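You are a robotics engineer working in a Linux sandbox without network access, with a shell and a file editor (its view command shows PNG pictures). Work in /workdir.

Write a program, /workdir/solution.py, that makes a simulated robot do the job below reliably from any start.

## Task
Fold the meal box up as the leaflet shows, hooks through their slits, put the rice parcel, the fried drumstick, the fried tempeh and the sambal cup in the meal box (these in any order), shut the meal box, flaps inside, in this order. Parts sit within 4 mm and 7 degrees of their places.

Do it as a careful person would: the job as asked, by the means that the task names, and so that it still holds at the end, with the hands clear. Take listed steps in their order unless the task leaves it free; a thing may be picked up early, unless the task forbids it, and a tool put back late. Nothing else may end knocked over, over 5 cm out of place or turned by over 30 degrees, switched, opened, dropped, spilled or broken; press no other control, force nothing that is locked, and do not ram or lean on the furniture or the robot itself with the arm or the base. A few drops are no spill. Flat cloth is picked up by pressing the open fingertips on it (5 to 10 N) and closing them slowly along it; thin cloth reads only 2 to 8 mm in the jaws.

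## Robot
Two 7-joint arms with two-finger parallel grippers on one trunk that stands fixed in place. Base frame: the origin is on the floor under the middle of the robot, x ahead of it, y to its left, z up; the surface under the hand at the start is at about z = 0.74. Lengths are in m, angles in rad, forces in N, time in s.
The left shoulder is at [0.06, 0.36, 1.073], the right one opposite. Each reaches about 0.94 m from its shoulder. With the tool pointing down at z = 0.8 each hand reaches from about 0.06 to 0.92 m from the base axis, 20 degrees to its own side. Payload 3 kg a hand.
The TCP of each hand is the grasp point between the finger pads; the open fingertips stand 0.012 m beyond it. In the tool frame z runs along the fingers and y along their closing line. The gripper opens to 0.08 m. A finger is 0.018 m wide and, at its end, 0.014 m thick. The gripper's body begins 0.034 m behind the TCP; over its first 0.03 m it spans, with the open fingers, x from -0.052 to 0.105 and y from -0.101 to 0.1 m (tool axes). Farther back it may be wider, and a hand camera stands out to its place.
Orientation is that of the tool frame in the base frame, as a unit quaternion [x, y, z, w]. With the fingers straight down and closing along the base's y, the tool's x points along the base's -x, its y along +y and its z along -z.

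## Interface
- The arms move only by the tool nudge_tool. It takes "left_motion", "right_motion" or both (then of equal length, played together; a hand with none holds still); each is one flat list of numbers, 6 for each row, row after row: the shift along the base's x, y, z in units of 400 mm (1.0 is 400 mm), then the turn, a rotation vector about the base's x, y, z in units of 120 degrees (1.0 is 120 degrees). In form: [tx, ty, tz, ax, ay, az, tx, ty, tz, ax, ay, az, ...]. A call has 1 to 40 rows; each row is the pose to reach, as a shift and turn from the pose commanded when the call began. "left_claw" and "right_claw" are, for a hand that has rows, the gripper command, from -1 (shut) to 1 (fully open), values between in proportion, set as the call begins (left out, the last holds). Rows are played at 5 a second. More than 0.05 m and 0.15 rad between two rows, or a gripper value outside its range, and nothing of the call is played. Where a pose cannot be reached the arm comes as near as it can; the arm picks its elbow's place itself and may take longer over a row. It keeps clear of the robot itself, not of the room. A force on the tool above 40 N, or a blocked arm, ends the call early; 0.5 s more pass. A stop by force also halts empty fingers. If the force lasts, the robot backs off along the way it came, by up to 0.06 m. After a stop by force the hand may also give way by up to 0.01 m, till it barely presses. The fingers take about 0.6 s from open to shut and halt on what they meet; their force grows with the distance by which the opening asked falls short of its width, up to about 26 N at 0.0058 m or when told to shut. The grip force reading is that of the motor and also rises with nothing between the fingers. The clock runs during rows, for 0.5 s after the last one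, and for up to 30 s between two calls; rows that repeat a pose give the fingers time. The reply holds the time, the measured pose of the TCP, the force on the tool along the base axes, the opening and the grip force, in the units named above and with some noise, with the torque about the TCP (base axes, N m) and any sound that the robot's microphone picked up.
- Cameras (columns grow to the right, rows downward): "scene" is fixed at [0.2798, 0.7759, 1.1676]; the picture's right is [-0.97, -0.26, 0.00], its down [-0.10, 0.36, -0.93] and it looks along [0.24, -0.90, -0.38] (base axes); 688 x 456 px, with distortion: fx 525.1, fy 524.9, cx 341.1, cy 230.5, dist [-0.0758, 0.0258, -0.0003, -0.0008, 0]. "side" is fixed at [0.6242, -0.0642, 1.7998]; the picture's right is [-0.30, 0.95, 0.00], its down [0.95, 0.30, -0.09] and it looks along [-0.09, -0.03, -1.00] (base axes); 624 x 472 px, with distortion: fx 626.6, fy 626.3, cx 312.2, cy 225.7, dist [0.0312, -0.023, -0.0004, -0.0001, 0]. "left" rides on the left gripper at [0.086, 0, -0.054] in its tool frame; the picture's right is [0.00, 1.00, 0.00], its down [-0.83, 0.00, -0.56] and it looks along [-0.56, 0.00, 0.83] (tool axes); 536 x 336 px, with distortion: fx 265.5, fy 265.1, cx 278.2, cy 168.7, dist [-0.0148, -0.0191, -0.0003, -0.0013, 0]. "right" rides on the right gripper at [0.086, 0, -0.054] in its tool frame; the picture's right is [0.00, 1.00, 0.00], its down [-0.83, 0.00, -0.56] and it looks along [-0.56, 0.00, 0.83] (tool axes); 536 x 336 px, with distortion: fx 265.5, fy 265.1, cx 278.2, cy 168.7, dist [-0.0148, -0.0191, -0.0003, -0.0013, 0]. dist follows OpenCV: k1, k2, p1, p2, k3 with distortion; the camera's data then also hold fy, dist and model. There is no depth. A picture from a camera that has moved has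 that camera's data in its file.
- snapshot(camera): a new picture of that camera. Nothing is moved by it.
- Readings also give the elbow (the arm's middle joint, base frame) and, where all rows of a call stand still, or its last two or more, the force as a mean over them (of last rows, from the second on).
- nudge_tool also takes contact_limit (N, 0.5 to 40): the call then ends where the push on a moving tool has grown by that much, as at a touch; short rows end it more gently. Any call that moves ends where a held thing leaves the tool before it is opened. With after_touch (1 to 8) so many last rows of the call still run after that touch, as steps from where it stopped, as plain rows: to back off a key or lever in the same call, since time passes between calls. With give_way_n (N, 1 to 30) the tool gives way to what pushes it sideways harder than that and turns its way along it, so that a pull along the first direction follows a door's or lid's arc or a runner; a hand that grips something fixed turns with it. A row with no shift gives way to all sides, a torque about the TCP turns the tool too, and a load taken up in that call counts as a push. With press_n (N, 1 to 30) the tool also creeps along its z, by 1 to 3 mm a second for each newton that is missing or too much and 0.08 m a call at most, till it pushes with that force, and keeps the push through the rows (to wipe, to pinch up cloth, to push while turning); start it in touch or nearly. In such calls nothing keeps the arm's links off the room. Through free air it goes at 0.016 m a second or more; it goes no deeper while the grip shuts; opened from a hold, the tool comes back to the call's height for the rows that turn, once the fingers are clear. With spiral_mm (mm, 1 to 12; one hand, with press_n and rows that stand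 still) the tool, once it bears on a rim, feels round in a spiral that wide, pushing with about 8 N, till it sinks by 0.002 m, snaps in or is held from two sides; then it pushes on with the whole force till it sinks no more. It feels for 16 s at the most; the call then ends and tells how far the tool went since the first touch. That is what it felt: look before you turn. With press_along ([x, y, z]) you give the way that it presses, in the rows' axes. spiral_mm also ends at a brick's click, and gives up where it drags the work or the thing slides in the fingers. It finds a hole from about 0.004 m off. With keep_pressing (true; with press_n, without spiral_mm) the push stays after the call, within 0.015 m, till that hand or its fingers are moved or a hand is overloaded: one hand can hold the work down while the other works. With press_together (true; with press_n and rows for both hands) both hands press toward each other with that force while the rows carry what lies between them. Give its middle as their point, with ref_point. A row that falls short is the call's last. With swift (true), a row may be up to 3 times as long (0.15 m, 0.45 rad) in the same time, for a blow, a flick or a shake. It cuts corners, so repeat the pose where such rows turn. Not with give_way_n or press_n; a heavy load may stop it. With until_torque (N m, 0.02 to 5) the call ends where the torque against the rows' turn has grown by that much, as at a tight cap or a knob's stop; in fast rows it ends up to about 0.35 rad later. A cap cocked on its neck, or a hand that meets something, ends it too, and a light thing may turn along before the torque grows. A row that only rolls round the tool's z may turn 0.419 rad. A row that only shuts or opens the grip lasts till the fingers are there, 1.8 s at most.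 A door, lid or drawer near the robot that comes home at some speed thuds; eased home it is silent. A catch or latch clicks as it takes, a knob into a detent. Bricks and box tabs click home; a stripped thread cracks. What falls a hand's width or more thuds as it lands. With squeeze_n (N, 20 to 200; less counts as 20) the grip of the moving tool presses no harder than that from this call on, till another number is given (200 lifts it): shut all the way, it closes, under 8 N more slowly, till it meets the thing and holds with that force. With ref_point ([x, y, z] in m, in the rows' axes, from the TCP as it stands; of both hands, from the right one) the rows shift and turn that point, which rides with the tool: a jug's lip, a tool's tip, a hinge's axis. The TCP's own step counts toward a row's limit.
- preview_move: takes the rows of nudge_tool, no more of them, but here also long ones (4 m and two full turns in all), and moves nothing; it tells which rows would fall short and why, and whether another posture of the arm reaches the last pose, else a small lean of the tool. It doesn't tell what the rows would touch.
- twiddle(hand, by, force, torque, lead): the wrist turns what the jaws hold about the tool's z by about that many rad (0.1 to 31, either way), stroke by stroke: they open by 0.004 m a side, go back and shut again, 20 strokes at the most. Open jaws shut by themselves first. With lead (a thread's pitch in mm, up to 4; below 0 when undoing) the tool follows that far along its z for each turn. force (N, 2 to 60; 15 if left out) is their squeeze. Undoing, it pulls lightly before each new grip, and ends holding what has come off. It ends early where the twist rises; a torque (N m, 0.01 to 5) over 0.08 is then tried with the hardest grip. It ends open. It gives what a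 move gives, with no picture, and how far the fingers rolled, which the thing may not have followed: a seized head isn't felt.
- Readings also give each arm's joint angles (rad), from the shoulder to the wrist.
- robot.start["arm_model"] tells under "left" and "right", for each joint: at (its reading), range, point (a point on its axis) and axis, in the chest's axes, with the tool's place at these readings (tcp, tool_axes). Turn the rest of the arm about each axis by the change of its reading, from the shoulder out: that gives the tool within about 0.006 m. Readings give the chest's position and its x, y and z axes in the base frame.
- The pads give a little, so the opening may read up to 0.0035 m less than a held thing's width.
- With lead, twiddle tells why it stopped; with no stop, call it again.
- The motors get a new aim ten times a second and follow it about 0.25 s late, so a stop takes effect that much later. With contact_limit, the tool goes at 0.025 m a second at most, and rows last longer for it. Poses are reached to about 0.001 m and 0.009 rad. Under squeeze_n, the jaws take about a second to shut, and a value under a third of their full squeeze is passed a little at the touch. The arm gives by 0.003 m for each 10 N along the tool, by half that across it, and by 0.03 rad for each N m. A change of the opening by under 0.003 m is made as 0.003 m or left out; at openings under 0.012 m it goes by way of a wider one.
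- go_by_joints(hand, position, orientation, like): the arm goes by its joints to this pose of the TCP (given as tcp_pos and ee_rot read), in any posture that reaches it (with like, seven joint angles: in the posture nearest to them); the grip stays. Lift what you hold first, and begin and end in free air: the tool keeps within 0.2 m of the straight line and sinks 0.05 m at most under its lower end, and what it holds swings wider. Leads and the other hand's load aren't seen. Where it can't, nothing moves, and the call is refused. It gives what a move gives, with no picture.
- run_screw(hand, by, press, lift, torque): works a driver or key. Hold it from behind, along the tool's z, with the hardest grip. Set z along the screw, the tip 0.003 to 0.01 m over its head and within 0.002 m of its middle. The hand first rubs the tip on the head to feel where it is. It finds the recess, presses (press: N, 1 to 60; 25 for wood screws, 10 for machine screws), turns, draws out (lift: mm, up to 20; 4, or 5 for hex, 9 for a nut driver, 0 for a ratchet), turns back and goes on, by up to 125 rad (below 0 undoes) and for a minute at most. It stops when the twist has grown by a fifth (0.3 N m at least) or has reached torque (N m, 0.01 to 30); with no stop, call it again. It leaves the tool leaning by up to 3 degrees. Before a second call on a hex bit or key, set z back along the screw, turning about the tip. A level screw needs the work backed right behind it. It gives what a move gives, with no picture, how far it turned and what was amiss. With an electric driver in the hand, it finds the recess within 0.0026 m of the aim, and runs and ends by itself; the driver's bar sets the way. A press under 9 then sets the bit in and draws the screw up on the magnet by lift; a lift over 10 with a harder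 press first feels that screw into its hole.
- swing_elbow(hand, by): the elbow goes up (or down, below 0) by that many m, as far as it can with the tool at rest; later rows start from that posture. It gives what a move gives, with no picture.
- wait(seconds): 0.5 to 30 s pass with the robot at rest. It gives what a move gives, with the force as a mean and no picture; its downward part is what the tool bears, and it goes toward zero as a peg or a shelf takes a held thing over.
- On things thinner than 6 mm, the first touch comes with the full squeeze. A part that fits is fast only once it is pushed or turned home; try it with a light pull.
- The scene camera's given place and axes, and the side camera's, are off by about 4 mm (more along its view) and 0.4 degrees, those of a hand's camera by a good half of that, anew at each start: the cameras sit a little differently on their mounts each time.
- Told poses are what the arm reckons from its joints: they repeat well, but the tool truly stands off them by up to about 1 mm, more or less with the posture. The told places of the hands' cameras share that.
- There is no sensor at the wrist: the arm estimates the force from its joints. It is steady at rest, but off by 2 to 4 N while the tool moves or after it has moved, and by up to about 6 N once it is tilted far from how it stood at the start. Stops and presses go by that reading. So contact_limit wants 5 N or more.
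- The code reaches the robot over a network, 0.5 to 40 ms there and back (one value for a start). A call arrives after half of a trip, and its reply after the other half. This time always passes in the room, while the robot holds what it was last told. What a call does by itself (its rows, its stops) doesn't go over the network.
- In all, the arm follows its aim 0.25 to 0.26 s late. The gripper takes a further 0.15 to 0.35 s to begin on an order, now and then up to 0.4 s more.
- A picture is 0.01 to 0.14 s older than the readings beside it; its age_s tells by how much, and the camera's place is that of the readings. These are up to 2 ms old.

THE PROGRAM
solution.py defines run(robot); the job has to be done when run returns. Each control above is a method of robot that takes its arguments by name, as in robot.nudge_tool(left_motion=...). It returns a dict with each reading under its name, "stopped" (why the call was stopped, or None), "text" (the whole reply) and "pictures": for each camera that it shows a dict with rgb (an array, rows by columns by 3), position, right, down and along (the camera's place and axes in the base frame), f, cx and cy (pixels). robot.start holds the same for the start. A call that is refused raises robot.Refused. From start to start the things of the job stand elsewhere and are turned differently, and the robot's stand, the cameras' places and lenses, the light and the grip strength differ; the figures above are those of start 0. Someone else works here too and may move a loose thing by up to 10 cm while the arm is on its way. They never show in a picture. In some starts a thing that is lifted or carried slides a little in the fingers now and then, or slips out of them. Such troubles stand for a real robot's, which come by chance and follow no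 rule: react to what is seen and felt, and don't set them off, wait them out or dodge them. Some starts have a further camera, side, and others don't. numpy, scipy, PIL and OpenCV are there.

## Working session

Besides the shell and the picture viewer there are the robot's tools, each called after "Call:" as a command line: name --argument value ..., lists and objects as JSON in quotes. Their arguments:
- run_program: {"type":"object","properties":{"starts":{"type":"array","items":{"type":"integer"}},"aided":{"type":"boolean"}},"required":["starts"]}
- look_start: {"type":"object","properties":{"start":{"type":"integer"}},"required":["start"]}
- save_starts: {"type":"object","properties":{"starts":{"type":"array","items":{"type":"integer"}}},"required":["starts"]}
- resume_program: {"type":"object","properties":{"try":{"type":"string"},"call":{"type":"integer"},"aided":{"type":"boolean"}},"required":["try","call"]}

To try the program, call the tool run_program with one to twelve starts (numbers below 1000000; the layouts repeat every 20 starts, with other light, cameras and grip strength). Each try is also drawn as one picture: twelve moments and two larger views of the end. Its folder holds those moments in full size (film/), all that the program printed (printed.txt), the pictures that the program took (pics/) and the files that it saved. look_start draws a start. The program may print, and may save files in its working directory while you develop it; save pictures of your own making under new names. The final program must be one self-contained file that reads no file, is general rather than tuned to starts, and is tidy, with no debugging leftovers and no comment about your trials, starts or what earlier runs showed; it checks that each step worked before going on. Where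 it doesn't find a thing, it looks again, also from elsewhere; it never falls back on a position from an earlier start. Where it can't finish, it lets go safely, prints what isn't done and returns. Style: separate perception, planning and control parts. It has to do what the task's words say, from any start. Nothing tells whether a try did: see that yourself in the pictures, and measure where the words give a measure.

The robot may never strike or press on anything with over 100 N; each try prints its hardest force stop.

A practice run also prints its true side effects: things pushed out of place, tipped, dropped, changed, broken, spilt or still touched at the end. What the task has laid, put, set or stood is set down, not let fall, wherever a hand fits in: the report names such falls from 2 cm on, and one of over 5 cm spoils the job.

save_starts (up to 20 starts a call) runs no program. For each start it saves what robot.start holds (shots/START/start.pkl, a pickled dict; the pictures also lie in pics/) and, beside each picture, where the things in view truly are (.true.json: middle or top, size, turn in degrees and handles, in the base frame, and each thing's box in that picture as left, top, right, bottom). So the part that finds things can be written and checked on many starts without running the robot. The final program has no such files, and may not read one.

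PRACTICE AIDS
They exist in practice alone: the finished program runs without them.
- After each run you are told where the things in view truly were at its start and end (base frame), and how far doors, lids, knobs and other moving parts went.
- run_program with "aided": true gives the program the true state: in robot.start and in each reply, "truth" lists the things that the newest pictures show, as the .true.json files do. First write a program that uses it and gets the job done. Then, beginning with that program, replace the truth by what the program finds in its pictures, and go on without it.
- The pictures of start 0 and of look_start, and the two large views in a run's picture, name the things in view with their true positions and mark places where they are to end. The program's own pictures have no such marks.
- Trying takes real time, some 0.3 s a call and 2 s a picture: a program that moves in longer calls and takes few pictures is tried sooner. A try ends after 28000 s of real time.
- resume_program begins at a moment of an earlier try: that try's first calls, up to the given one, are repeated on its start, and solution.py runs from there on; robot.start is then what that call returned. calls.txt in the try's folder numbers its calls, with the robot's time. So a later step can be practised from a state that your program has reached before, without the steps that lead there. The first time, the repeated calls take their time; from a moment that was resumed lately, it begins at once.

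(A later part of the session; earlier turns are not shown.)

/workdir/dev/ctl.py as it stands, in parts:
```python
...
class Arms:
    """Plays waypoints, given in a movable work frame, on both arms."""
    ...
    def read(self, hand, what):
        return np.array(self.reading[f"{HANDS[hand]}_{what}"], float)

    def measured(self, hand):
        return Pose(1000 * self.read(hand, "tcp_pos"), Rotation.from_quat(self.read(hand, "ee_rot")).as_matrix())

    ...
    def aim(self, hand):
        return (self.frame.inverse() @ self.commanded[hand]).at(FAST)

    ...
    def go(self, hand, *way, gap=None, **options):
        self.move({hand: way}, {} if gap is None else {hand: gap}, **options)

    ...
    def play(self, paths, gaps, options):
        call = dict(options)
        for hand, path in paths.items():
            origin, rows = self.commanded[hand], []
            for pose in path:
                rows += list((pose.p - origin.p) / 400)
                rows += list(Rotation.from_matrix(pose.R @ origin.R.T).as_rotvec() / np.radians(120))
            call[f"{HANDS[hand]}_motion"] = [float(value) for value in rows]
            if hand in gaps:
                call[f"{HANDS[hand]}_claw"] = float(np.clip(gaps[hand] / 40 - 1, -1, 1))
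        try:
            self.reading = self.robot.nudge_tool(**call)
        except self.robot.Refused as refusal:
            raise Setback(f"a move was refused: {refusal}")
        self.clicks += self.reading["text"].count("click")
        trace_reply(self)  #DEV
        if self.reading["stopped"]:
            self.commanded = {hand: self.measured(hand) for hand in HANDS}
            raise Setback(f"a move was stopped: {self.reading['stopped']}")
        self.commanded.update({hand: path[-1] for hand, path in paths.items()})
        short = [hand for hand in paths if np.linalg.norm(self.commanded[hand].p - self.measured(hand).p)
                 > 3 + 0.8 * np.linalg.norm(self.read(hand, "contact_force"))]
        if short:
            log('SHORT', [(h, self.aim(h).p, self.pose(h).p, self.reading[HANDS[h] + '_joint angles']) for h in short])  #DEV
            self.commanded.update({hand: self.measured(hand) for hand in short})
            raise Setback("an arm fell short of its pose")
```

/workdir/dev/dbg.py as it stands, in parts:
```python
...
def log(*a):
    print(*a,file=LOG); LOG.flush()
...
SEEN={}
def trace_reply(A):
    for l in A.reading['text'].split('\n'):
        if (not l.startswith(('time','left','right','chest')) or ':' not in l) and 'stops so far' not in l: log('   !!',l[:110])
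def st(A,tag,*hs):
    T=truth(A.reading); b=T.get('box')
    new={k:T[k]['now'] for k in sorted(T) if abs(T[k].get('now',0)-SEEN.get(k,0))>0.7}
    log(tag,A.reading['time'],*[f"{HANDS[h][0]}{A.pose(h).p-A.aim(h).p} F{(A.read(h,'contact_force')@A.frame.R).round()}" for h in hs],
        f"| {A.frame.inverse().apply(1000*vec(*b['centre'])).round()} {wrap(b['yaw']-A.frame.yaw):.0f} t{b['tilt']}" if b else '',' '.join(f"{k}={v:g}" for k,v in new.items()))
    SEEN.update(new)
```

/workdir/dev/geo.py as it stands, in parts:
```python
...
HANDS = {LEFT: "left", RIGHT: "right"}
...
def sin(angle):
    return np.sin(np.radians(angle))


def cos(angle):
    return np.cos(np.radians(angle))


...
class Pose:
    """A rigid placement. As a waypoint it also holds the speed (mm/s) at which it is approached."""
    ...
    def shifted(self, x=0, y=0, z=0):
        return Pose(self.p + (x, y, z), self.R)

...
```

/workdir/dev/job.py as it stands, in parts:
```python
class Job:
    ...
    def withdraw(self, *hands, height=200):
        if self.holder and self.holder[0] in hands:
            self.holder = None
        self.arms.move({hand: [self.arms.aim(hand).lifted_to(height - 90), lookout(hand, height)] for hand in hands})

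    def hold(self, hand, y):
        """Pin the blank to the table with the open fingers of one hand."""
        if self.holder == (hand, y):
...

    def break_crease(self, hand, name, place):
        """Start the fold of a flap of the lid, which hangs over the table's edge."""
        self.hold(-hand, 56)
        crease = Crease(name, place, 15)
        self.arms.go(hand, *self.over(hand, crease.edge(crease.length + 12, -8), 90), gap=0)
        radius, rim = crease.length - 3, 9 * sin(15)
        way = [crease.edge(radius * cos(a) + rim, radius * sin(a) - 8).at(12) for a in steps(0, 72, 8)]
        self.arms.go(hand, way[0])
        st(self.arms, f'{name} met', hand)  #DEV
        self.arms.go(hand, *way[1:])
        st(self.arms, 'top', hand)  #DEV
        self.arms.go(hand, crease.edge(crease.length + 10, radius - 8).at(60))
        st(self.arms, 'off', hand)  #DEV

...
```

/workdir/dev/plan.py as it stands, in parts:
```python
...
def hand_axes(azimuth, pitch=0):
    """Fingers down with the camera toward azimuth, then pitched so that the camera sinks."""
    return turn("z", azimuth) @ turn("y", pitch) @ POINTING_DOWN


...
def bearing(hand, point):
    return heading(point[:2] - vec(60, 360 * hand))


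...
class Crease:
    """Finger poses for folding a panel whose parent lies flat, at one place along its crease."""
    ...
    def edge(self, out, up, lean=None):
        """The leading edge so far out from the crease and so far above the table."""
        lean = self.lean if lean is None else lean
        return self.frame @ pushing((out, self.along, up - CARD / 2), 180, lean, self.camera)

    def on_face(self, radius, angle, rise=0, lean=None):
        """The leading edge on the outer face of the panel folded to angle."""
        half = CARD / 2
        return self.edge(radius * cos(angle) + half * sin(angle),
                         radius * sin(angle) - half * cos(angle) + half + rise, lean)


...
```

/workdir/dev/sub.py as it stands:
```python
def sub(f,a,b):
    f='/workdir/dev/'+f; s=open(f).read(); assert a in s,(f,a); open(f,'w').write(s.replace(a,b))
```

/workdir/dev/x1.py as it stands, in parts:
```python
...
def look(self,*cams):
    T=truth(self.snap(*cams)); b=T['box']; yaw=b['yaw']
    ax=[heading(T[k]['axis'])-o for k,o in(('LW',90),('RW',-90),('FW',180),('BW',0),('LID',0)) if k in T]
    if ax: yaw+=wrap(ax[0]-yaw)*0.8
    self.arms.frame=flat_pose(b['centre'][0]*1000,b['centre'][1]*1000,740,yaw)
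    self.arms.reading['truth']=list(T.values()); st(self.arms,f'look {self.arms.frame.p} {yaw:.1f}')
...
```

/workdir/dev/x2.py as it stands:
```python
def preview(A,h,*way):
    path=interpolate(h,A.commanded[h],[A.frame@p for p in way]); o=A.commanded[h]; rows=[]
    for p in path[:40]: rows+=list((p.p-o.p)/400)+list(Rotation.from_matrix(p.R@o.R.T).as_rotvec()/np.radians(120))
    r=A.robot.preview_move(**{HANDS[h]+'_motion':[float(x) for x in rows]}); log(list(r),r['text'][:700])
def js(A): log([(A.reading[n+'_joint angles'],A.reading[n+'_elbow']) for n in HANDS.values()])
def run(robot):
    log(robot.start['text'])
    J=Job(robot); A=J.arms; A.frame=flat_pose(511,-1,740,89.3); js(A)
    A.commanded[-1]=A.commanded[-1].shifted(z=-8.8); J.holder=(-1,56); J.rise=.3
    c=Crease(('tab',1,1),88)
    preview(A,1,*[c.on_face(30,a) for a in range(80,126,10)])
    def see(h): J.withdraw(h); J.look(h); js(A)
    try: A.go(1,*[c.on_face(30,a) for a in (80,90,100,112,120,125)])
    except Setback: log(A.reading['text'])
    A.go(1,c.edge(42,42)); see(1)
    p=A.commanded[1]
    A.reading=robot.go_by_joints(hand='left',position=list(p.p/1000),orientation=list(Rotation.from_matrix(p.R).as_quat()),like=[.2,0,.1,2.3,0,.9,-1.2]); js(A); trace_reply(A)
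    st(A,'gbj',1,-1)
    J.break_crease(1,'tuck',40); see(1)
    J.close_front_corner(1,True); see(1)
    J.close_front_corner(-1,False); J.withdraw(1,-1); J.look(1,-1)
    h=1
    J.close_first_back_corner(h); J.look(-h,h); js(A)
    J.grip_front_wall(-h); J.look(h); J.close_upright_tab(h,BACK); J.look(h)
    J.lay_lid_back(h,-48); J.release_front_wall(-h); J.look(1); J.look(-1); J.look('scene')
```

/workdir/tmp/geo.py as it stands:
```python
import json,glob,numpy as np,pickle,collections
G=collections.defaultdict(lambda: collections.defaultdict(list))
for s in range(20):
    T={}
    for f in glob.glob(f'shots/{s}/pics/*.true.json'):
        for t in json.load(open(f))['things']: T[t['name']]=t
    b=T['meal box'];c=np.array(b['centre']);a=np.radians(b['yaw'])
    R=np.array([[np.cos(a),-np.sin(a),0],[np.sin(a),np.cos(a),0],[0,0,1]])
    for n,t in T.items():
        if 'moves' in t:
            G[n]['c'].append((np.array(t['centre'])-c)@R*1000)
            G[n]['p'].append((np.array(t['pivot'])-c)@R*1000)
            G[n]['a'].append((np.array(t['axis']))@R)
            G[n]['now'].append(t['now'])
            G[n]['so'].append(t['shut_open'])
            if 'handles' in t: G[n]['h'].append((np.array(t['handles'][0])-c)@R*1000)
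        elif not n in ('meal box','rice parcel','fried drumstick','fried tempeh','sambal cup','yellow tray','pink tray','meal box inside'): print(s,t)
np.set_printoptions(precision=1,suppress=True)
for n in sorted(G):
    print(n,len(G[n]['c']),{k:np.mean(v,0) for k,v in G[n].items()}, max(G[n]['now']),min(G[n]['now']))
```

Call:
resume_program --try "019_start0" --call 93 --aided true

```text
start 0: the program crashed; ended at 177 s after 4 calls; force stops 0; side effects: meal box is still touched; meal box back is still touched; picture: runs/020_start0/film.png
truly, at the start (base frame, m): meal box middle [0.578, -0.067, 0.741], turned 86.0 degrees; rice parcel middle [0.559, -0.395, 0.76], turned 132.0 degrees; meal box inside top [0.578, -0.067, 0.741], turned 86.0 degrees; fried drumstick middle [0.51, 0.307, 0.759], turned 94.0 degrees; fried tempeh middle [0.601, 0.321, 0.753], turned 80.0 degrees; sambal cup middle [0.626, -0.327, 0.757], turned 136.0 degrees; yellow tray middle [0.536, 0.32, 0.746], turned 86.0 degrees; meal box back left hook middle [0.493, -0.196, 0.741], turned to 0.0 degrees (shut 90.0, open 0.0); meal box back right hook middle [0.511, 0.073, 0.741], turned to 0.0 degrees (shut 90.0, open 0.0); meal box back left corner tab middle [0.486, -0.169, 0.741], turned to 0.0 degrees (shut 90.0, open 0.0); meal box left lid wing middle [0.399, -0.15, 0.741], turned to 0.0 degrees (shut 90.0, open 0.0); meal box back right corner tab middle [0.5, 0.048, 0.741], turned to 0.0 degrees (shut 90.0, open 0.0); meal box left wall middle [0.57, -0.184, 0.741], turned to 0.0 degrees (shut 90.0, open 0.0); meal box right wall middle [0.586, 0.05, 0.741], turned to 0.0 degrees (shut 90.0, open 0.0); meal box right lid wing middle [0.412, 0.04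, 0.741], turned to 0.0 degrees (shut 90.0, open 0.0); pink tray middle [0.587, -0.366, 0.746], turned 136.0 degrees
truly, at the end (base frame, m): meal box middle [0.512, 0.0, 0.741], turned 90.0 degrees; rice parcel middle [0.559, -0.395, 0.76], turned 132.0 degrees; meal box inside top [0.512, 0.0, 0.741], turned 90.0 degrees; fried drumstick middle [0.51, 0.307, 0.759], turned 94.0 degrees; fried tempeh middle [0.601, 0.321, 0.753], turned 80.0 degrees; sambal cup middle [0.626, -0.327, 0.757], turned 136.0 degrees; meal box back right hook middle [0.437, 0.111, 0.776], turned to 88.0 degrees (shut 90.0, open 0.0); meal box back left corner tab middle [0.426, -0.099, 0.757], turned to 62.0 degrees (shut 90.0, open 0.0); meal box back left hook middle [0.435, -0.104, 0.778], turned to 88.5 degrees (shut 90.0, open 0.0); meal box back right corner tab middle [0.427, 0.102, 0.756], turned to 52.2 degrees (shut 90.0, open 0.0); meal box back wall middle [0.425, 0.0, 0.741], turned to -0.0 degrees (shut 90.0, open 0.0); meal box left wall middle [0.511, -0.088, 0.77], turned to 91.3 degrees (shut 90.0, open 0.0); meal box right lid wing middle [0.34, 0.095, 0.747], turned to 33.5 degrees (shut 90.0, open 0.0); meal box right wall middle [0.513, 0.087, 0.77], turned to 91.0 degrees (shut 90.0, open 0.0); meal box left lid wing middle [0.339, -0.093, 0.747], turned to 35.0 degrees (shut 90.0, open 0.0); meal box lid middle [0.339, 0.001, 0.741], turned to 0.8 degrees (shut 90.0, open 0.0)
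truly, parts that move: meal box back left hook turns from 90 (shut) to 0 (open) degrees: 0 at the start, -0.2 to 172 on the way, 88.5 at the end; meal box back right hook turns from 90 (shut) to 0 (open) degrees: 0 at the start, -0.2 to 172 on the way, 88 at the end; meal box back left corner tab turns from 90 (shut) to 0 (open) degrees: 0 at the start, -0.1 to 125.6 on the way, 62 at the end; meal box left lid wing turns from 90 (shut) to 0 (open) degrees: 0 at the start, -0.1 to 74.7 on the way, 35 at the end; meal box back right corner tab turns from 90 (shut) to 0 (open) degrees: 0 at the start, -0.1 to 107.5 on the way, 52.2 at the end; meal box left wall turns from 90 (shut) to 0 (open) degrees: 0 at the start, 0 to 167.7 on the way, 91.3 at the end; meal box right wall turns from 90 (shut) to 0 (open) degrees: 0 at the start, 0 to 168.6 on the way, 91 at the end; meal box right lid wing turns from 90 (shut) to 0 (open) degrees: 0 at the start, 0 to 72.2 on the way, 33.5 at the end
Traceback (most recent call last):
  File "solution.py", line 579, in run
    A.go(1,c.edge(42,42)); see(1)
    ~~~~^^^^^^^^^^^^^^^^^
  File "solution.py", line 302, in go
    self.move({hand: way}, {} if gap is None else {hand: gap}, **options)
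    ~~~~~~~~~^^^^^^^^^^^^^^^^^^^^^^^^^^^^^^^^^^^^^^^^^^^^^^^^^^^^^^^^^^^^
  File "solution.py", line 312, in move
    self.play({hand: path[first:first + 40] for hand, path in paths.items()}, gaps, options)
    ~~~~~~~~~^^^^^^^^^^^^^^^^^^^^^^^^^^^^^^^^^^^^^^^^^^^^^^^^^^^^^^^^^^^^^^^^^^^^^^^^^^^^^^^
  File "solution.py", line 339, in play
    raise Setback("an arm fell short of its pose")
<run_path>.Setback: an arm fell short of its pose
```

```bash
cd /workdir && dev/L 1
```

```text
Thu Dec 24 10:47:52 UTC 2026
== /workdir/runs/020_start0
time: 173.6
left_tcp_pos: [0.4242, 0.1078, 0.7919]
left_ee_rot: [0.711, 0.703, 0.0, 0.004]
left_contact_force: [-2.0, 3.6, 10.4]
left_torque: [-0.08, 0.03, -0.11]
left_finger_gap: 0.0
left_grasp_force: 18.1
left_joint angles: [-1.944, -0.372, 2.656, 2.538, 0.581, 0.314, -1.401]
left_elbow: [0.1631, 0.2039, 1.3409]
left hand out of reach, approached as far as the arm can: row 12 (row 12: the arm would meet the other arm; short by 0.004 m and 0.0 rad)
right_tcp_pos: [0.4571, -0.0554, 0.7538]
right_ee_rot: [-0.705, 0.709, 0.023, 0.024]
right_contact_force: [-3.8, -2.6, 20.1]
right_torque: [-0.35, 0.16, 0.33]
right_finger_gap: 0.0796
right_grasp_force: 0.3
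right_joint angles: [0.522, 0.518, 0.112, 2.37, -0.01, 0.216, -0.939]
right_elbow: [0.2529, -0.239, 1.307]
left joints allow a turn about the tool's z of: [2.443, 0.0]
chest position: [-0.0007, 0.0, 1.0732]
chest axes: [[1.0, 0.0, 0.0006], [0.0, 1.0, 0.0], [-0.0006, 0.0, 1.0]]
[([-1.946, -0.372, 2.656, 2.538, 0.583, 0.314, -1.401], [0.1631, 0.2039, 1.3409]), ([0.522, 0.518, 0.112, 2.37, -0.01, 0.216, -0.939], [0.2529, -0.239, 1.307])]
['stopped', 'text', 'left hand would fall short', 'truth', 'pictures'] left hand would fall short: row 4, 5 (row 4: the arm would meet the other arm; short by 0.005 m and 0.0 rad; another posture of the arm reaches the last pose)
SHORT [(1, array([141.3,  88. ,  54. ]), array([151.4,  88.6,  54.1]), [-2.037, -0.318, 2.665, 2.613, 0.532, 0.288, -1.452])]
```

```bash
cd /workdir && python3 - <<'EOF'
exec(open('dev/sub.py').read())
s=open('dev/ctl.py').read()
i=s.index("        short = [hand"); j=s.index("        if short:")
s=s[:i]+'''        short = [hand for hand in paths if f"{HANDS[hand]} hand out of reach" in self.reading["text"]]\n'''+s[j:]
s+='''    def settle(self, hand):
        """In free air: bring the elbow back over the arm, where it keeps clear of the other arm."""
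        pose = self.commanded[hand]
        reach = -hand * np.radians(bearing(hand, pose.p))
        joints = self.read(hand, "joint angles")
        if abs(joints[0] - reach) > 0.7 or joints[4] > 0.15:
            like = [reach - 0.2, joints[1], 0.2, joints[3], 0, joints[5], joints[6]]
            try:
                self.reading = self.robot.go_by_joints(
                    hand=HANDS[hand], position=(pose.p / 1000).tolist(),
                    orientation=Rotation.from_matrix(pose.R).as_quat().tolist(), like=[float(q) for q in like])
            except self.robot.Refused:
                log('gbj refused')  #DEV
                pass
            st(self, f'settled {np.round(joints,2).tolist()} -> {self.reading[HANDS[hand] + "_joint angles"]}', hand, -hand)  #DEV
        if np.linalg.norm(self.measured(hand).p - pose.p) > 1.5:
            self.commanded[hand] = self.measured(hand)

'''
open('dev/ctl.py','w').write(s)
sub('job.py',"for hand in hands})\n","for hand in hands})\n        for hand in hands:\n            self.arms.settle(hand)\n")
sub('dbg.py',"or ':' not in l)","or ':' not in l or ' hand ' in l)")
sub('dbg.py',"def trace_reply(A):\n","JL=open('joints.txt','w')\ndef trace_reply(A):\n    print(A.reading['time'],*[A.reading[n+k] for n in HANDS.values() for k in('_joint angles','_elbow')],file=JL); JL.flush()\n")
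sub('dbg.py',"l[:110]","l[:150]")
s=open('dev/x2.py').read()
i=s.index("    preview(A,1,*"); j=s.index("    J.break_crease")
s=s[:i]+'''    def see(h): J.withdraw(h); J.look(h); js(A)
    A.go(1,c.edge(42,42)); see(1)
    A.go(1,c.edge(45,50),c.edge(45,10),*[c.on_face(36,a) for a in (20,35,50,65,80)],*[c.on_face(30,a) for a in (90,100,112,120,125)]); st(A,'tab',1); js(A)
    A.go(1,c.edge(42,42)); see(1)
'''+s[j:]
s=s.replace("    log(robot.start['text'])\n","")
open('dev/x2.py','w').write(s)
EOF
python3 dev/mk.py geo.py dbg.py plan.py ctl.py job.py x1.py x2.py
```

```text
(no output)
```

Call:
resume_program --try "019_start0" --call 93 --aided true

```text
start 0: the program crashed; ended at 191 s after 11 calls; force stops 0; side effects: meal box is still touched; meal box back is still touched; picture: runs/021_start0/film.png
truly, at the start (base frame, m): meal box middle [0.578, -0.067, 0.741], turned 86.0 degrees; rice parcel middle [0.559, -0.395, 0.76], turned 132.0 degrees; meal box inside top [0.578, -0.067, 0.741], turned 86.0 degrees; fried drumstick middle [0.51, 0.307, 0.759], turned 94.0 degrees; fried tempeh middle [0.601, 0.321, 0.753], turned 80.0 degrees; sambal cup middle [0.626, -0.327, 0.757], turned 136.0 degrees; yellow tray middle [0.536, 0.32, 0.746], turned 86.0 degrees; meal box back left hook middle [0.493, -0.196, 0.741], turned to 0.0 degrees (shut 90.0, open 0.0); meal box back right hook middle [0.511, 0.073, 0.741], turned to 0.0 degrees (shut 90.0, open 0.0); meal box back left corner tab middle [0.486, -0.169, 0.741], turned to 0.0 degrees (shut 90.0, open 0.0); meal box left lid wing middle [0.399, -0.15, 0.741], turned to 0.0 degrees (shut 90.0, open 0.0); meal box back right corner tab middle [0.5, 0.048, 0.741], turned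 to 0.0 degrees (shut 90.0, open 0.0); meal box left wall middle [0.57, -0.184, 0.741], turned to 0.0 degrees (shut 90.0, open 0.0); meal box right wall middle [0.586, 0.05, 0.741], turned to 0.0 degrees (shut 90.0, open 0.0); meal box right lid wing middle [0.412, 0.04, 0.741], turned to 0.0 degrees (shut 90.0, open 0.0); pink tray middle [0.587, -0.366, 0.746], turned 136.0 degrees
truly, at the end (base frame, m): meal box middle [0.512, 0.0, 0.741], turned 90.0 degrees; rice parcel middle [0.559, -0.395, 0.76], turned 132.0 degrees; meal box inside top [0.512, 0.0, 0.741], turned 90.0 degrees; fried drumstick middle [0.51, 0.307, 0.759], turned 94.0 degrees; fried tempeh middle [0.601, 0.321, 0.753], turned 80.0 degrees; sambal cup middle [0.626, -0.327, 0.757], turned 136.0 degrees; meal box back left corner tab middle [0.426, -0.099, 0.757], turned to 62.0 degrees (shut 90.0, open 0.0); meal box back left hook middle [0.435, -0.104, 0.778], turned to 88.5 degrees (shut 90.0, open 0.0); meal box back wall middle [0.425, 0.0, 0.741], turned to -0.0 degrees (shut 90.0, open 0.0); meal box left wall middle [0.512, -0.088, 0.77], turned to 91.2 degrees (shut 90.0, open 0.0); meal box right lid wing middle [0.34, 0.095, 0.747], turned to 33.5 degrees (shut 90.0, open 0.0); meal box left lid wing middle [0.339, -0.093, 0.747], turned to 34.9 degrees (shut 90.0, open 0.0); meal box lid middle [0.339, 0.001, 0.741], turned to 0.8 degrees (shut 90.0, open 0.0); meal box tuck flap middle [0.268, 0.001, 0.742], turned to -0.0 degrees (shut 90.0, open 0.0); meal box front left corner tab middle [0.597, -0.11, 0.741], turned to 0.2 degrees (shut 90.0, open 0.0); meal box front left hook middle [0.587, -0.131, 0.746], turned to 87.7 degrees (shut 90.0, open 0.0)
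truly, parts that move: meal box back left hook turns from 90 (shut) to 0 (open) degrees: 0 at the start, 0 to 88.5 on the way, 88.5 at the end; meal box back right hook turns from 90 (shut) to 0 (open) degrees: 0 at the start, 0 to 91 on the way, 87.9 at the end; meal box back left corner tab turns from 90 (shut) to 0 (open) degrees: 0 at the start, 0 to 62 on the way, 62 at the end; meal box left lid wing turns from 90 (shut) to 0 (open) degrees: 0 at the start, 0 to 35 on the way, 34.9 at the end; meal box back right corner tab turns from 90 (shut) to 0 (open) degrees: 0 at the start, 0 to 124.4 on the way, 60.9 at the end; meal box left wall turns from 90 (shut) to 0 (open) degrees: 0 at the start, 0 to 91.3 on the way, 91.2 at the end; meal box right wall turns from 90 (shut) to 0 (open) degrees: 0 at the start, 0 to 91 on the way, 91 at the end; meal box right lid wing turns from 90 (shut) to 0 (open) degrees: 0 at the start, 0 to 33.5 on the way, 33.5 at the end
Traceback (most recent call last):
  File "solution.py", line 599, in run
    J.break_crease(1,'tuck',40); see(1)
    ~~~~~~~~~~~~~~^^^^^^^^^^^^^
  File "solution.py", line 460, in break_crease
    self.arms.go(hand, *self.over(hand, crease.edge(crease.length + 12, -8), 90), gap=0)
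    ~~~~~~~~~~~~^^^^^^^^^^^^^^^^^^^^^^^^^^^^^^^^^^^^^^^^^^^^^^^^^^^^^^^^^^^^^^^^^^^^^^^^
  File "solution.py", line 304, in go
    self.move({hand: way}, {} if gap is None else {hand: gap}, **options)
    ~~~~~~~~~^^^^^^^^^^^^^^^^^^^^^^^^^^^^^^^^^^^^^^^^^^^^^^^^^^^^^^^^^^^^
  File "solution.py", line 314, in move
    self.play({hand: path[first:first + 40] for hand, path in paths.items()}, gaps, options)
    ~~~~~~~~~^^^^^^^^^^^^^^^^^^^^^^^^^^^^^^^^^^^^^^^^^^^^^^^^^^^^^^^^^^^^^^^^^^^^^^^^^^^^^^^
  File "solution.py", line 340, in play
    raise Setback("an arm fell short of its pose")
<run_path>.Setback: an arm fell short of its pose
```

```bash
cd /workdir && dev/L 1
```

```text
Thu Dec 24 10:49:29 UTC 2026
== /workdir/runs/021_start0
[([-1.946, -0.372, 2.656, 2.538, 0.583, 0.314, -1.401], [0.1631, 0.2039, 1.3409]), ([0.522, 0.518, 0.112, 2.37, -0.01, 0.216, -0.939], [0.2529, -0.239, 1.307])]
settled [-1.76, -0.05, 2.13, 2.44, 0.34, 0.65, -1.48] -> [-0.239, 0.016, 0.609, 2.449, 0.269, 0.632, -1.426] 180.6 l[0.  0.7 0. ] F[-1. -1.  0.] r[ 0.2 -0.1  8.8] F[-2.  4. 20.] | [ 1. -1.  1.] 1 t0 BLH=88.5 BLT=62 BRT=38.3 LID=0.8 LW=91.3 LWG=35 RW=91
look [512.   0. 740.] 89.5 180.6 | [0. 0. 1.] 0 t0 FLH=87.7
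[([-0.239, 0.016, 0.609, 2.449, 0.269, 0.632, -1.426], [0.1418, 0.331, 1.388]), ([0.522, 0.518, 0.112, 2.37, -0.01, 0.216, -0.937], [0.2529, -0.239, 1.307])]
tab 184.2 l[-0.1 -0.  -0.5] F[2. 0. 1.] | [0. 0. 1.] 0 t0 BRH=88 BRT=124.4 RWG=33.5
[([0.234, 0.414, 0.33, 2.489, -0.473, 0.29, -0.586], [0.2472, 0.2882, 1.3311]), ([0.522, 0.518, 0.112, 2.37, -0.01, 0.216, -0.937], [0.2529, -0.239, 1.307])]
settled [-0.2, 0.02, 0.56, 2.44, 0.26, 0.64, -1.42] -> [-0.195, 0.016, 0.564, 2.447, 0.257, 0.639, -1.417] 187.5 l[0.3 0.4 0.5] F[ 0. -1. -1.] r[ 0.3 -0.3  8.8] F[-2.  3. 20.] | [0. 0. 1.] 0 t0 
look [512.   0. 740.] 89.5 187.5 | [0. 0. 1.] 0 t0 
[([-0.195, 0.016, 0.564, 2.447, 0.257, 0.639, -1.417], [0.1421, 0.3311, 1.388]), ([0.52, 0.518, 0.112, 2.37, -0.01, 0.216, -0.937], [0.2529, -0.239, 1.307])]
   !! left hand out of reach, approached as far as the arm can: row 12 (row 12: the arm would meet the other arm; short by 0.012 m and 0.052 rad)
SHORT [(1, array([ 40. , 276.1,   5.9]), array([ 72.4, 207.4, 117.6]), [-0.005, 0.002, 0.853, 2.709, 0.126, 0.572, 0.339])]
```

```bash
cd /workdir && python3 - <<'EOF'
exec(open('dev/sub.py').read())
sub('ctl.py'," or joints[4] > 0.15","")
sub('job.py',"crease = Crease(name, place, 15)","crease = Crease(name, place, lean)")
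sub('job.py',"name, place):","name, place, lean=15):")
sub('job.py',"9 * sin(15)","9 * sin(lean)")
sub('x2.py',"    J.break_crease(1,'tuck',40); see(1)","    A.go(1,Pose((150,260,110),hand_axes(60))); J.break_crease(1,'tuck',52,8); preview(A,1,*[A.aim(1).shifted(-10*i,-25) for i in range(1,12)]); A.go(1,Pose((150,260,110),hand_axes(60))); see(1)")
EOF
python3 dev/mk.py geo.py dbg.py plan.py ctl.py job.py x1.py x2.py
```

```text
(no output)
```

Call:
resume_program --try "019_start0" --call 93 --aided true

```text
start 0: the program crashed; ended at 305 s after 82 calls; force stops 0; side effects: none; picture: runs/022_start0/film.png
truly, at the start (base frame, m): meal box middle [0.578, -0.067, 0.741], turned 86.0 degrees; rice parcel middle [0.559, -0.395, 0.76], turned 132.0 degrees; meal box inside top [0.578, -0.067, 0.741], turned 86.0 degrees; fried drumstick middle [0.51, 0.307, 0.759], turned 94.0 degrees; fried tempeh middle [0.601, 0.321, 0.753], turned 80.0 degrees; sambal cup middle [0.626, -0.327, 0.757], turned 136.0 degrees; yellow tray middle [0.536, 0.32, 0.746], turned 86.0 degrees; meal box back left hook middle [0.493, -0.196, 0.741], turned to 0.0 degrees (shut 90.0, open 0.0); meal box back right hook middle [0.511, 0.073, 0.741], turned to 0.0 degrees (shut 90.0, open 0.0); meal box back left corner tab middle [0.486, -0.169, 0.741], turned to 0.0 degrees (shut 90.0, open 0.0); meal box left lid wing middle [0.399, -0.15, 0.741], turned to 0.0 degrees (shut 90.0, open 0.0); meal box back right corner tab middle [0.5, 0.048, 0.741], turned to 0.0 degrees (shut 90.0, open 0.0); meal box left wall middle [0.57, -0.184, 0.741], turned to 0.0 degrees (shut 90.0, open 0.0); meal box right wall middle [0.586, 0.05, 0.741], turned to 0.0 degrees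 (shut 90.0, open 0.0); meal box right lid wing middle [0.412, 0.04, 0.741], turned to 0.0 degrees (shut 90.0, open 0.0); pink tray middle [0.587, -0.366, 0.746], turned 136.0 degrees
truly, at the end (base frame, m): meal box middle [0.513, -0.011, 0.741], turned 90.0 degrees; rice parcel middle [0.559, -0.395, 0.76], turned 132.0 degrees; meal box inside top [0.513, -0.011, 0.741], turned 90.0 degrees; fried drumstick middle [0.51, 0.307, 0.759], turned 94.0 degrees; fried tempeh middle [0.601, 0.321, 0.753], turned 80.0 degrees; sambal cup middle [0.626, -0.327, 0.757], turned 136.0 degrees; meal box front wall middle [0.6, -0.012, 0.743], turned to 4.4 degrees (shut 90.0, open 0.0); meal box left wall middle [0.513, -0.099, 0.77], turned to 90.9 degrees (shut 90.0, open 0.0); meal box front left corner tab middle [0.598, -0.12, 0.743], turned to 1.3 degrees (shut 90.0, open 0.0); meal box front left hook middle [0.588, -0.142, 0.748], turned to 87.6 degrees (shut 90.0, open 0.0); meal box right wall middle [0.514, 0.077, 0.77], turned to 90.0 degrees (shut 90.0, open 0.0); meal box back left corner tab middle [0.446, -0.11, 0.771], turned to 61.9 degrees (shut 90.0, open 0.0); meal box back wall middle [0.434, -0.01, 0.761], turned to 43.4 degrees (shut 90.0, open 0.0); meal box front right corner tab middle [0.599, 0.097, 0.743], turned to 0.1 degrees (shut 90.0, open 0.0); meal box front right hook middle [0.59, 0.119, 0.747], turned to 87.6 degrees (shut 90.0, open 0.0); meal box back right hook middle [0.469, 0.095, 0.78], turned to 88.5 degrees (shut 90.0, open 0.0)
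truly, parts that move: meal box back left hook turns from 90 (shut) to 0 (open) degrees: 0 at the start, 0 to 88.5 on the way, 88.4 at the end; meal box back right hook turns from 90 (shut) to 0 (open) degrees: 0 at the start, 0 to 94.6 on the way, 88.5 at the end; meal box back left corner tab turns from 90 (shut) to 0 (open) degrees: 0 at the start, 0 to 70.9 on the way, 61.9 at the end; meal box left lid wing turns from 90 (shut) to 0 (open) degrees: 0 at the start, 0 to 35 on the way, 34.9 at the end; meal box back right corner tab turns from 90 (shut) to 0 (open) degrees: 0 at the start, 0 to 124 on the way, 63.6 at the end; meal box left wall turns from 90 (shut) to 0 (open) degrees: 0 at the start, 0 to 97.5 on the way, 90.9 at the end; meal box right wall turns from 90 (shut) to 0 (open) degrees: 0 at the start, 0 to 98.5 on the way, 90 at the end; meal box right lid wing turns from 90 (shut) to 0 (open) degrees: 0 at the start, 0 to 33.5 on the way, 33.4 at the end
Traceback (most recent call last):
  File "solution.py", line 605, in run
    J.lay_lid_back(h,-48); J.release_front_wall(-h); J.look(1); J.look(-1); J.look('scene')
    ~~~~~~~~~~~~~~^^^^^^^
  File "solution.py", line 540, in lay_lid_back
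    self.arms.go(hand, way[0].shifted(100 * hand, 0, 60), way[0].shifted(z=50), *way, gap=0)
    ~~~~~~~~~~~~^^^^^^^^^^^^^^^^^^^^^^^^^^^^^^^^^^^^^^^^^^^^^^^^^^^^^^^^^^^^^^^^^^^^^^^^^^^^
  File "solution.py", line 304, in go
    self.move({hand: way}, {} if gap is None else {hand: gap}, **options)
    ~~~~~~~~~^^^^^^^^^^^^^^^^^^^^^^^^^^^^^^^^^^^^^^^^^^^^^^^^^^^^^^^^^^^^
  File "solution.py", line 314, in move
    self.play({hand: path[first:first + 40] for hand, path in paths.items()}, gaps, options)
    ~~~~~~~~~^^^^^^^^^^^^^^^^^^^^^^^^^^^^^^^^^^^^^^^^^^^^^^^^^^^^^^^^^^^^^^^^^^^^^^^^^^^^^^^
  File "solution.py", line 340, in play
    raise Setback("an arm fell short of its pose")
<run_path>.Setback: an arm fell short of its pose
```

```bash
cd /workdir && dev/L 1 | tail -n +10
```

```text
look [512.   0. 740.] 89.5 187.7 | [0. 0. 1.] 0 t0 
[([-0.361, 0.019, 0.728, 2.445, 0.257, 0.641, -1.419], [0.142, 0.3321, 1.3879]), ([0.52, 0.518, 0.112, 2.37, -0.01, 0.216, -0.935], [0.2529, -0.239, 1.307])]
tuck met 194.2 l[0.3 2.  0.2] F[3. 7. 1.] | [0. 0. 1.] 0 t0 
top 198.3 l[ 1.2  1.2 -0.4] F[ 2.  4. -1.] | [-3. -7.  1.] -2 t0 TF=51.5
off 199.4 l[-0.2 -0.  -0.2] F[ 2. -0. -2.] | [-3. -6.  1.] -2 t0 LID=0.1 TF=22.5
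['stopped', 'text', 'left hand would fall short', 'truth', 'pictures'] left hand would fall short: row 3, 4, 5, 6, 7, 8, 9, 10, 11 (row 3: the arm would meet the other arm; short by 0.004 m and 0.0 rad; no clear posture reaches the last pose from here; it does with the tool turned by [-0.524, 0.0, 0.07] rad about the base axes)
settled [-0.34, 0.02, 0.71, 2.44, 0.26, 0.64, -1.42] -> [-0.342, 0.019, 0.709, 2.445, 0.258, 0.637, -1.415] 205.1 l[-0.5 -0.   0.1] F[-0.  1. -0.] r[ 0.4 -2.9  9. ] F[-2. -5. 17.] | [-2. -5.  1.] -2 t0 
look [517.  -2. 740.] 88.2 205.1 | [0. 0. 1.] -0 t0 
[([-0.342, 0.019, 0.709, 2.445, 0.258, 0.637, -1.415], [0.143, 0.3321, 1.3881]), ([0.517, 0.522, 0.113, 2.365, -0.009, 0.216, -0.939], [0.2541, -0.2389, 1.3058])]
caught up 1.1 du -2.1 213.4 l[ 0.6 -1.9  1. ] F[ 0. -4. -0.] | [-0.  1.  1.] 1 t0 FRH=87.6
prised 216.3 l[-0.2  0.   0.9] F[-0. -1. -2.] | [1. 2. 1.] 1 t0 FW=3.4
loose 217.2 l[-0.4  0.4  0. ] F[ 1. -1. -2.] | [1. 2. 1.] 1 t0 
raised 220.5 l[ 0.8  0.2 -0.2] F[ 1. -2. -1.] | [1. 2. 1.] 1 t0 
deeper 0 223.0 l[-0.   0.6  0.5] F[ 1. -1. -1.] r[ 1.1 -1.3  8.6] F[-1. -1. 19.] | [1. 2. 1.] 1 t0 
deeper 1 223.8 l[-0.3  0.3  0.3] F[ 1.  0. -1.] r[ 1.1 -1.3  8.7] F[-1. -1. 18.] | [1. 2. 1.] 1 t0 
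deeper 2 224.5 l[-0.3  0.4  0.3] F[ 2. -1. -2.] r[ 1.1 -1.3  8.7] F[-1. -1. 18.] | [1. 2. 1.] 1 t0 
deeper 3 225.2 l[-0.4  0.2 -0.5] F[ 1. -0. -2.] r[ 1.1 -1.3  8.7] F[-1. -1. 18.] | [1. 2. 1.] 1 t0 RW=93.3
deeper 4 226.0 l[-0.1  0.2 -0.1] F[-0.  0.  0.] r[ 1.1 -1.3  8.7] F[-1. -1. 18.] | [1. 2. 1.] 1 t0 RW=95
released 227.9 l[-0.4 -0.4  0.2] F[-0. -0. -1.] | [1. 2. 1.] 1 t0 RW=91.2
look [515.  -1. 740.] 88.9 232.2 | [0. 0. 1.] 0 t0 
[([-0.279, 0.045, 0.642, 2.419, 0.237, 0.635, -1.429], [0.151, 0.3349, 1.3859]), ([0.517, 0.52, 0.115, 2.367, -0.012, 0.216, -0.939], [0.2541, -0.2389, 1.3058])]
hold 238.2 l[-0.5 -0.6  9.2] F[ 5.  7. 22.] | [-1. -0.  1.] 0 t0 BRT=60.7
look [515.  -2. 740.] 88.9 238.2 | [0. 0. 1.] 0 t0 
deeper 0 245.3 r[0.3 2.  0.3] F[1. 0. 0.] l[-0.8 -1.1  9.2] F[ 3.  3. 22.] | [0. 0. 1.] 0 t0 
deeper 1 246.0 r[-0.8  2.   0.2] F[1. 0. 0.] l[-0.8 -1.1  9.2] F[ 3.  3. 22.] | [0. 0. 1.] 0 t0 
deeper 2 246.7 r[-0.4  1.7  0. ] F[1. 1. 0.] l[-0.8 -1.1  9.2] F[ 3.  3. 21.] | [0. 0. 1.] 0 t0 
deeper 3 247.4 r[-0.5  2.3  0.3] F[ 1.  0. -0.] l[-0.8 -1.1  9.2] F[ 3.  3. 22.] | [0. 0. 1.] 0 t0 LW=92.8
deeper 4 248.2 r[ 0.   2.1 -0.1] F[0. 1. 0.] l[-0.8 -1.1  9.2] F[ 3.  4. 22.] | [0. 0. 1.] 0 t0 LW=95.2
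released 250.0 r[-0.3  2.   0.3] F[ 1. -0. -2.] | [0. 0. 1.] 0 t0 LW=91.4
settled [-0.32, 0.04, 0.68, 2.43, 0.24, 0.64, -1.41] -> [-0.318, 0.035, 0.684, 2.429, 0.236, 0.641, -1.41] 255.6 l[0.2 0.2 0.2] F[ 0. -0. -1.] r[-0.2  1.7  0. ] F[ 1.  1. -1.] | [0. 0. 1.] 0 t0 
look [515.  -2. 740.] 88.9 255.6 | [0. 0. 1.] 0 t0 
pinched 1.2 261.9 l[ 0.2  0.5 -0.3] F[ 0.  0. -0.] | [0. 0. 1.] 0 t0 RW=90.1
tipped 267.4 l[ 0.3 -0.1  1. ] F[-1. -1.  1.] | [ 1. 55. 60.] 1 t90 BW=88.9 RW=88.7
deeper 0 271.5 r[-3.  -2.8  2.7] F[-10.   2.   2.] l[ 4.4 -0.6  0.3] F[ 8. -1. -0.] | [11. 53. 60.] 3 t89 BLT=68.4 BRT=57.5 RW=95.2
deeper 1 272.2 r[-3.4 -2.3  2.7] F[-10.   2.   3.] l[ 4.3 -0.6  0.3] F[ 8. -1. -0.] | [12. 53. 60.] 2 t89 
deeper 2 272.9 r[-3.7 -2.7  3.1] F[-11.   3.   3.] l[ 4.4 -0.6  0.3] F[ 8. -0.  0.] | [12. 53. 60.] 3 t89 BLT=70 RW=96.1
deeper 3 273.6 r[-3.1 -2.9  3.6] F[-10.   3.   3.] l[ 4.6 -0.6  0.3] F[ 8. -1. -0.] | [13. 53. 60.] 3 t89 BLT=70.8 RW=97.2
deeper 4 274.4 r[-4.2 -2.5  3.6] F[-11.   3.   4.] l[ 4.5 -0.6  0.3] F[ 8. -0. -0.] | [13. 53. 60.] 3 t89 
untipped 281.1 l[ 0.4 -0.1  1.7] F[1. 1. 2.] | [0. 0. 1.] 0 t0 BW=42.7 FW=4.4 RW=90
look [515.  -1. 740.] 88.9 287.7 | [0. 0. 1.] 0 t0 BLT=61.9
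[([2.189, 0.283, -1.861, 2.356, 0.569, 0.899, -1.635], [0.0869, 0.261, 1.3829]), ([0.291, -0.108, 0.061, 2.412, 0.246, 0.785, -1.365], [0.104, -0.3409, 1.396])]
gripped 0.0 291.4 r[-0.6  0.2 -0.3] F[ 1.  0. -0.] | [0. 0. 1.] 0 t0 FLT=1.3
look [515.  -1. 740.] 88.9 291.4 | [0. 0. 1.] 0 t0 
deeper 0 295.3 l[ 0.5 -0.1  0. ] F[ 2.  1. -0.] r[-0.3  0.  -0.1] F[ 1.  1. -2.] | [-8.  1.  1.] 0 t0 BRH=94.6 BRT=62.8
deeper 1 296.0 l[ 0.7 -0.3  0.2] F[ 2.  0. -0.] r[-0.3  0.  -0.2] F[ 1.  1. -2.] | [-8.  1.  1.] 0 t0 BRT=63.9
deeper 2 296.7 l[ 0.5 -0.2  0.1] F[ 2.  0. -1.] r[-0.3 -0.1 -0.2] F[ 1.  1. -2.] | [-9.  1.  1.] 0 t0 BRH=92.3 BRT=62.3
deeper 3 297.4 l[ 0.2 -0.2  0.2] F[ 1.  0. -1.] r[-0.3 -0.1 -0.2] F[ 1.  1. -2.] | [-9.  1.  1.] 0 t0 BRH=93.4 BRT=63.1
deeper 4 298.2 l[0.  0.4 0.2] F[ 2.  0. -1.] r[-0.2  0.  -0.2] F[ 1.  1. -2.] | [-10.   1.   1.] 1 t0 
look [513. -11. 740.] 89.5 301.0 | [0. 0. 1.] 0 t0 
   !! left hand out of reach, approached as far as the arm can: row 15 (row 15: the arm would meet the other arm; short by 0.036 m and 0.0 rad)
SHORT [(1, array([ 55. , 141.5, 162.2]), array([124.3,  10. , 249.2]), [2.044, 0.635, -1.63, 2.264, 0.744, 1.061, -0.03])]
```

```bash
cd /workdir
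cat > tmp/pack.py <<'EOF'
import numpy as np,itertools,sys
from scipy.optimize import minimize
A=np.radians(np.arange(0,360,3.));D=np.c_[np.cos(A),np.sin(A)];N=len(A)
def ax(p): return np.array([np.cos(p),np.sin(p)]),np.array([-np.sin(p),np.cos(p)])
def rect(c,p,a,b,r=0): u,v=ax(p); return D@c+abs(D@u)*(a-r)+abs(D@v)*(b-r)+r
def ell(c,p,a,b): u,v=ax(p); return D@c+np.hypot(D@u*a,D@v*b)
def sep(a,b): return np.max(-a-np.roll(b,N//2))
def walls(a): return [87-a[0],57.2-a[N//4],87-a[N//2],57.2-a[3*N//4]]
def item(k,z,opt):
    g=z[:2];p=np.radians(z[2]);u,v=ax(p);c=g+z[3]*v
    if k==0: S=[rect(c,p,28,37.5,10)];w=56
    if k==1: S=[ell(c,p,21,31),ell(c+opt[0]*46*v,p,11,26)];w=42
    if k==2: w=opt[1];S=[rect(c,p,w/2,(84-w)/2,2)]
    if k==3: S=[ell(g,0,21.5,21.5)];w=43
    h=w/2+1
    F=[rect(g+s*u*(h+8),p,8,9.5) for s in(1,-1)]
    con=walls(rect(g,p,h+26,10.5))+sum((walls(s) for s in S),[])
    con+=[LID-rect(g+26*v,p,16,26.5)[N//4],LID-8-rect(g,p,101,25)[N//4]]
    return S,F,con
LID=float(sys.argv[1]);rng=np.random.default_rng(0);res=[]
off=[17,12,8,0.01]
import time;t0=time.time()
while time.time()-t0<150:
    order=rng.permutation(4);opt=(rng.choice([1,-1]),rng.choice([34,50]))
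    def con(x):
        I=[item(k,x[4*k:4*k+4],opt) for k in range(4)];c=sum((i[2] for i in I),[])
        for a,b in itertools.combinations(order,2):
            c+=[sep(s,t) for s in I[a][0] for t in I[b][0]+I[b][1]]
        return np.array(c)-x[-1]
    q=rng.permutation(4);x0=np.r_[np.concatenate([[30*(-1)**i+rng.normal()*8,-15+18*(-1)**(i//2),rng.normal()*15,0] for i in q]),-20]
    r=minimize(lambda x:-x[-1],x0,jac=lambda x:-np.eye(17)[-1],constraints=dict(type='ineq',fun=con),method='SLSQP',bounds=sum(([(-60,60),(-50,30),(-60,60),(-o,o)] for o in off),[])+[(-50,20)],options=dict(maxiter=60,ftol=1e-3))
    res.append((con(r.x).min()+r.x[-1],order,opt,r.x))
res.sort(key=lambda r:-r[0]);print(len(res))
for r in res[:6]: print(round(r[0],1),r[1],[int(o) for o in r[2]],r[3][:16].round().reshape(4,4).tolist())
EOF
(OMP_NUM_THREADS=1 python3 tmp/pack.py 60 > tmp/p1.txt &  OMP_NUM_THREADS=1 python3 tmp/pack.py 78 > tmp/p2.txt; wait); cat tmp/p1.txt tmp/p2.txt
```

```text
360
-1.5 [2 3 0 1] [-1, 34] [[28.0, 6.0, 4.0, 14.0], [-39.0, 7.0, -9.0, 12.0], [-16.0, -33.0, -5.0, 1.0], [39.0, -37.0, -6.0, 0.0]]
-1.9 [0 2 1 3] [-1, 34] [[-33.0, 6.0, 6.0, 14.0], [40.0, 7.0, 10.0, 12.0], [18.0, -34.0, 5.0, 1.0], [-36.0, -38.0, 5.0, 0.0]]
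-2.0 [0 3 2 1] [1, 34] [[-33.0, 6.0, 3.0, 14.0], [18.0, -33.0, 16.0, 4.0], [44.0, 7.0, -11.0, 8.0], [-40.0, -38.0, -1.0, 0.0]]
-2.2 [3 0 1 2] [-1, 50] [[33.0, 8.0, -3.0, 13.0], [-41.0, 10.0, 0.0, 6.0], [36.0, -37.0, 13.0, -0.0], [-12.0, -19.0, -12.0, 0.0]]
-2.7 [0 2 3 1] [1, 50] [[-34.0, 10.0, -3.0, 8.0], [24.0, -32.0, 22.0, 2.0], [-37.0, -41.0, 9.0, 3.0], [41.0, 10.0, -0.0, 0.0]]
-2.8 [2 3 1 0] [1, 34] [[-34.0, 2.0, 9.0, 17.0], [17.0, -24.0, -2.0, -5.0], [45.0, 9.0, 6.0, 8.0], [-39.0, -39.0, 4.0, 0.0]]
332
0.4 [2 0 3 1] [1, 50] [[-32.0, 11.0, 0.0, 7.0], [42.0, -19.0, -37.0, -4.0], [-34.0, -34.0, -5.0, -4.0], [35.0, 25.0, -0.0, 0.0]]
0.2 [3 0 1 2] [-1, 50] [[31.0, 24.0, 8.0, -6.0], [-38.0, 22.0, -14.0, 4.0], [35.0, -46.0, 0.0, 6.0], [-14.0, -16.0, -12.0, 0.0]]
-0.4 [0 3 1 2] [1, 50] [[-31.0, 6.0, 12.0, 12.0], [41.0, -24.0, -30.0, 4.0], [-24.0, -34.0, 12.0, -2.0], [33.0, 25.0, 4.0, 0.0]]
-0.4 [2 3 0 1] [1, 50] [[31.0, -27.0, -0.0, 7.0], [-38.0, -33.0, 17.0, 6.0], [28.0, 26.0, -0.0, 8.0], [-18.0, 14.0, -14.0, 0.0]]
-1.0 [0 3 1 2] [1, 50] [[-33.0, -27.0, -0.0, 6.0], [40.0, -27.0, -27.0, 7.0], [-31.0, 26.0, -3.0, 8.0], [32.0, 24.0, 12.0, 0.0]]
-1.2 [0 2 3 1] [-1, 50] [[-23.0, 10.0, -12.0, 8.0], [41.0, 3.0, 27.0, 5.0], [-35.0, -27.0, -9.0, -8.0], [27.0, -37.0, 13.0, 0.0]]
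```

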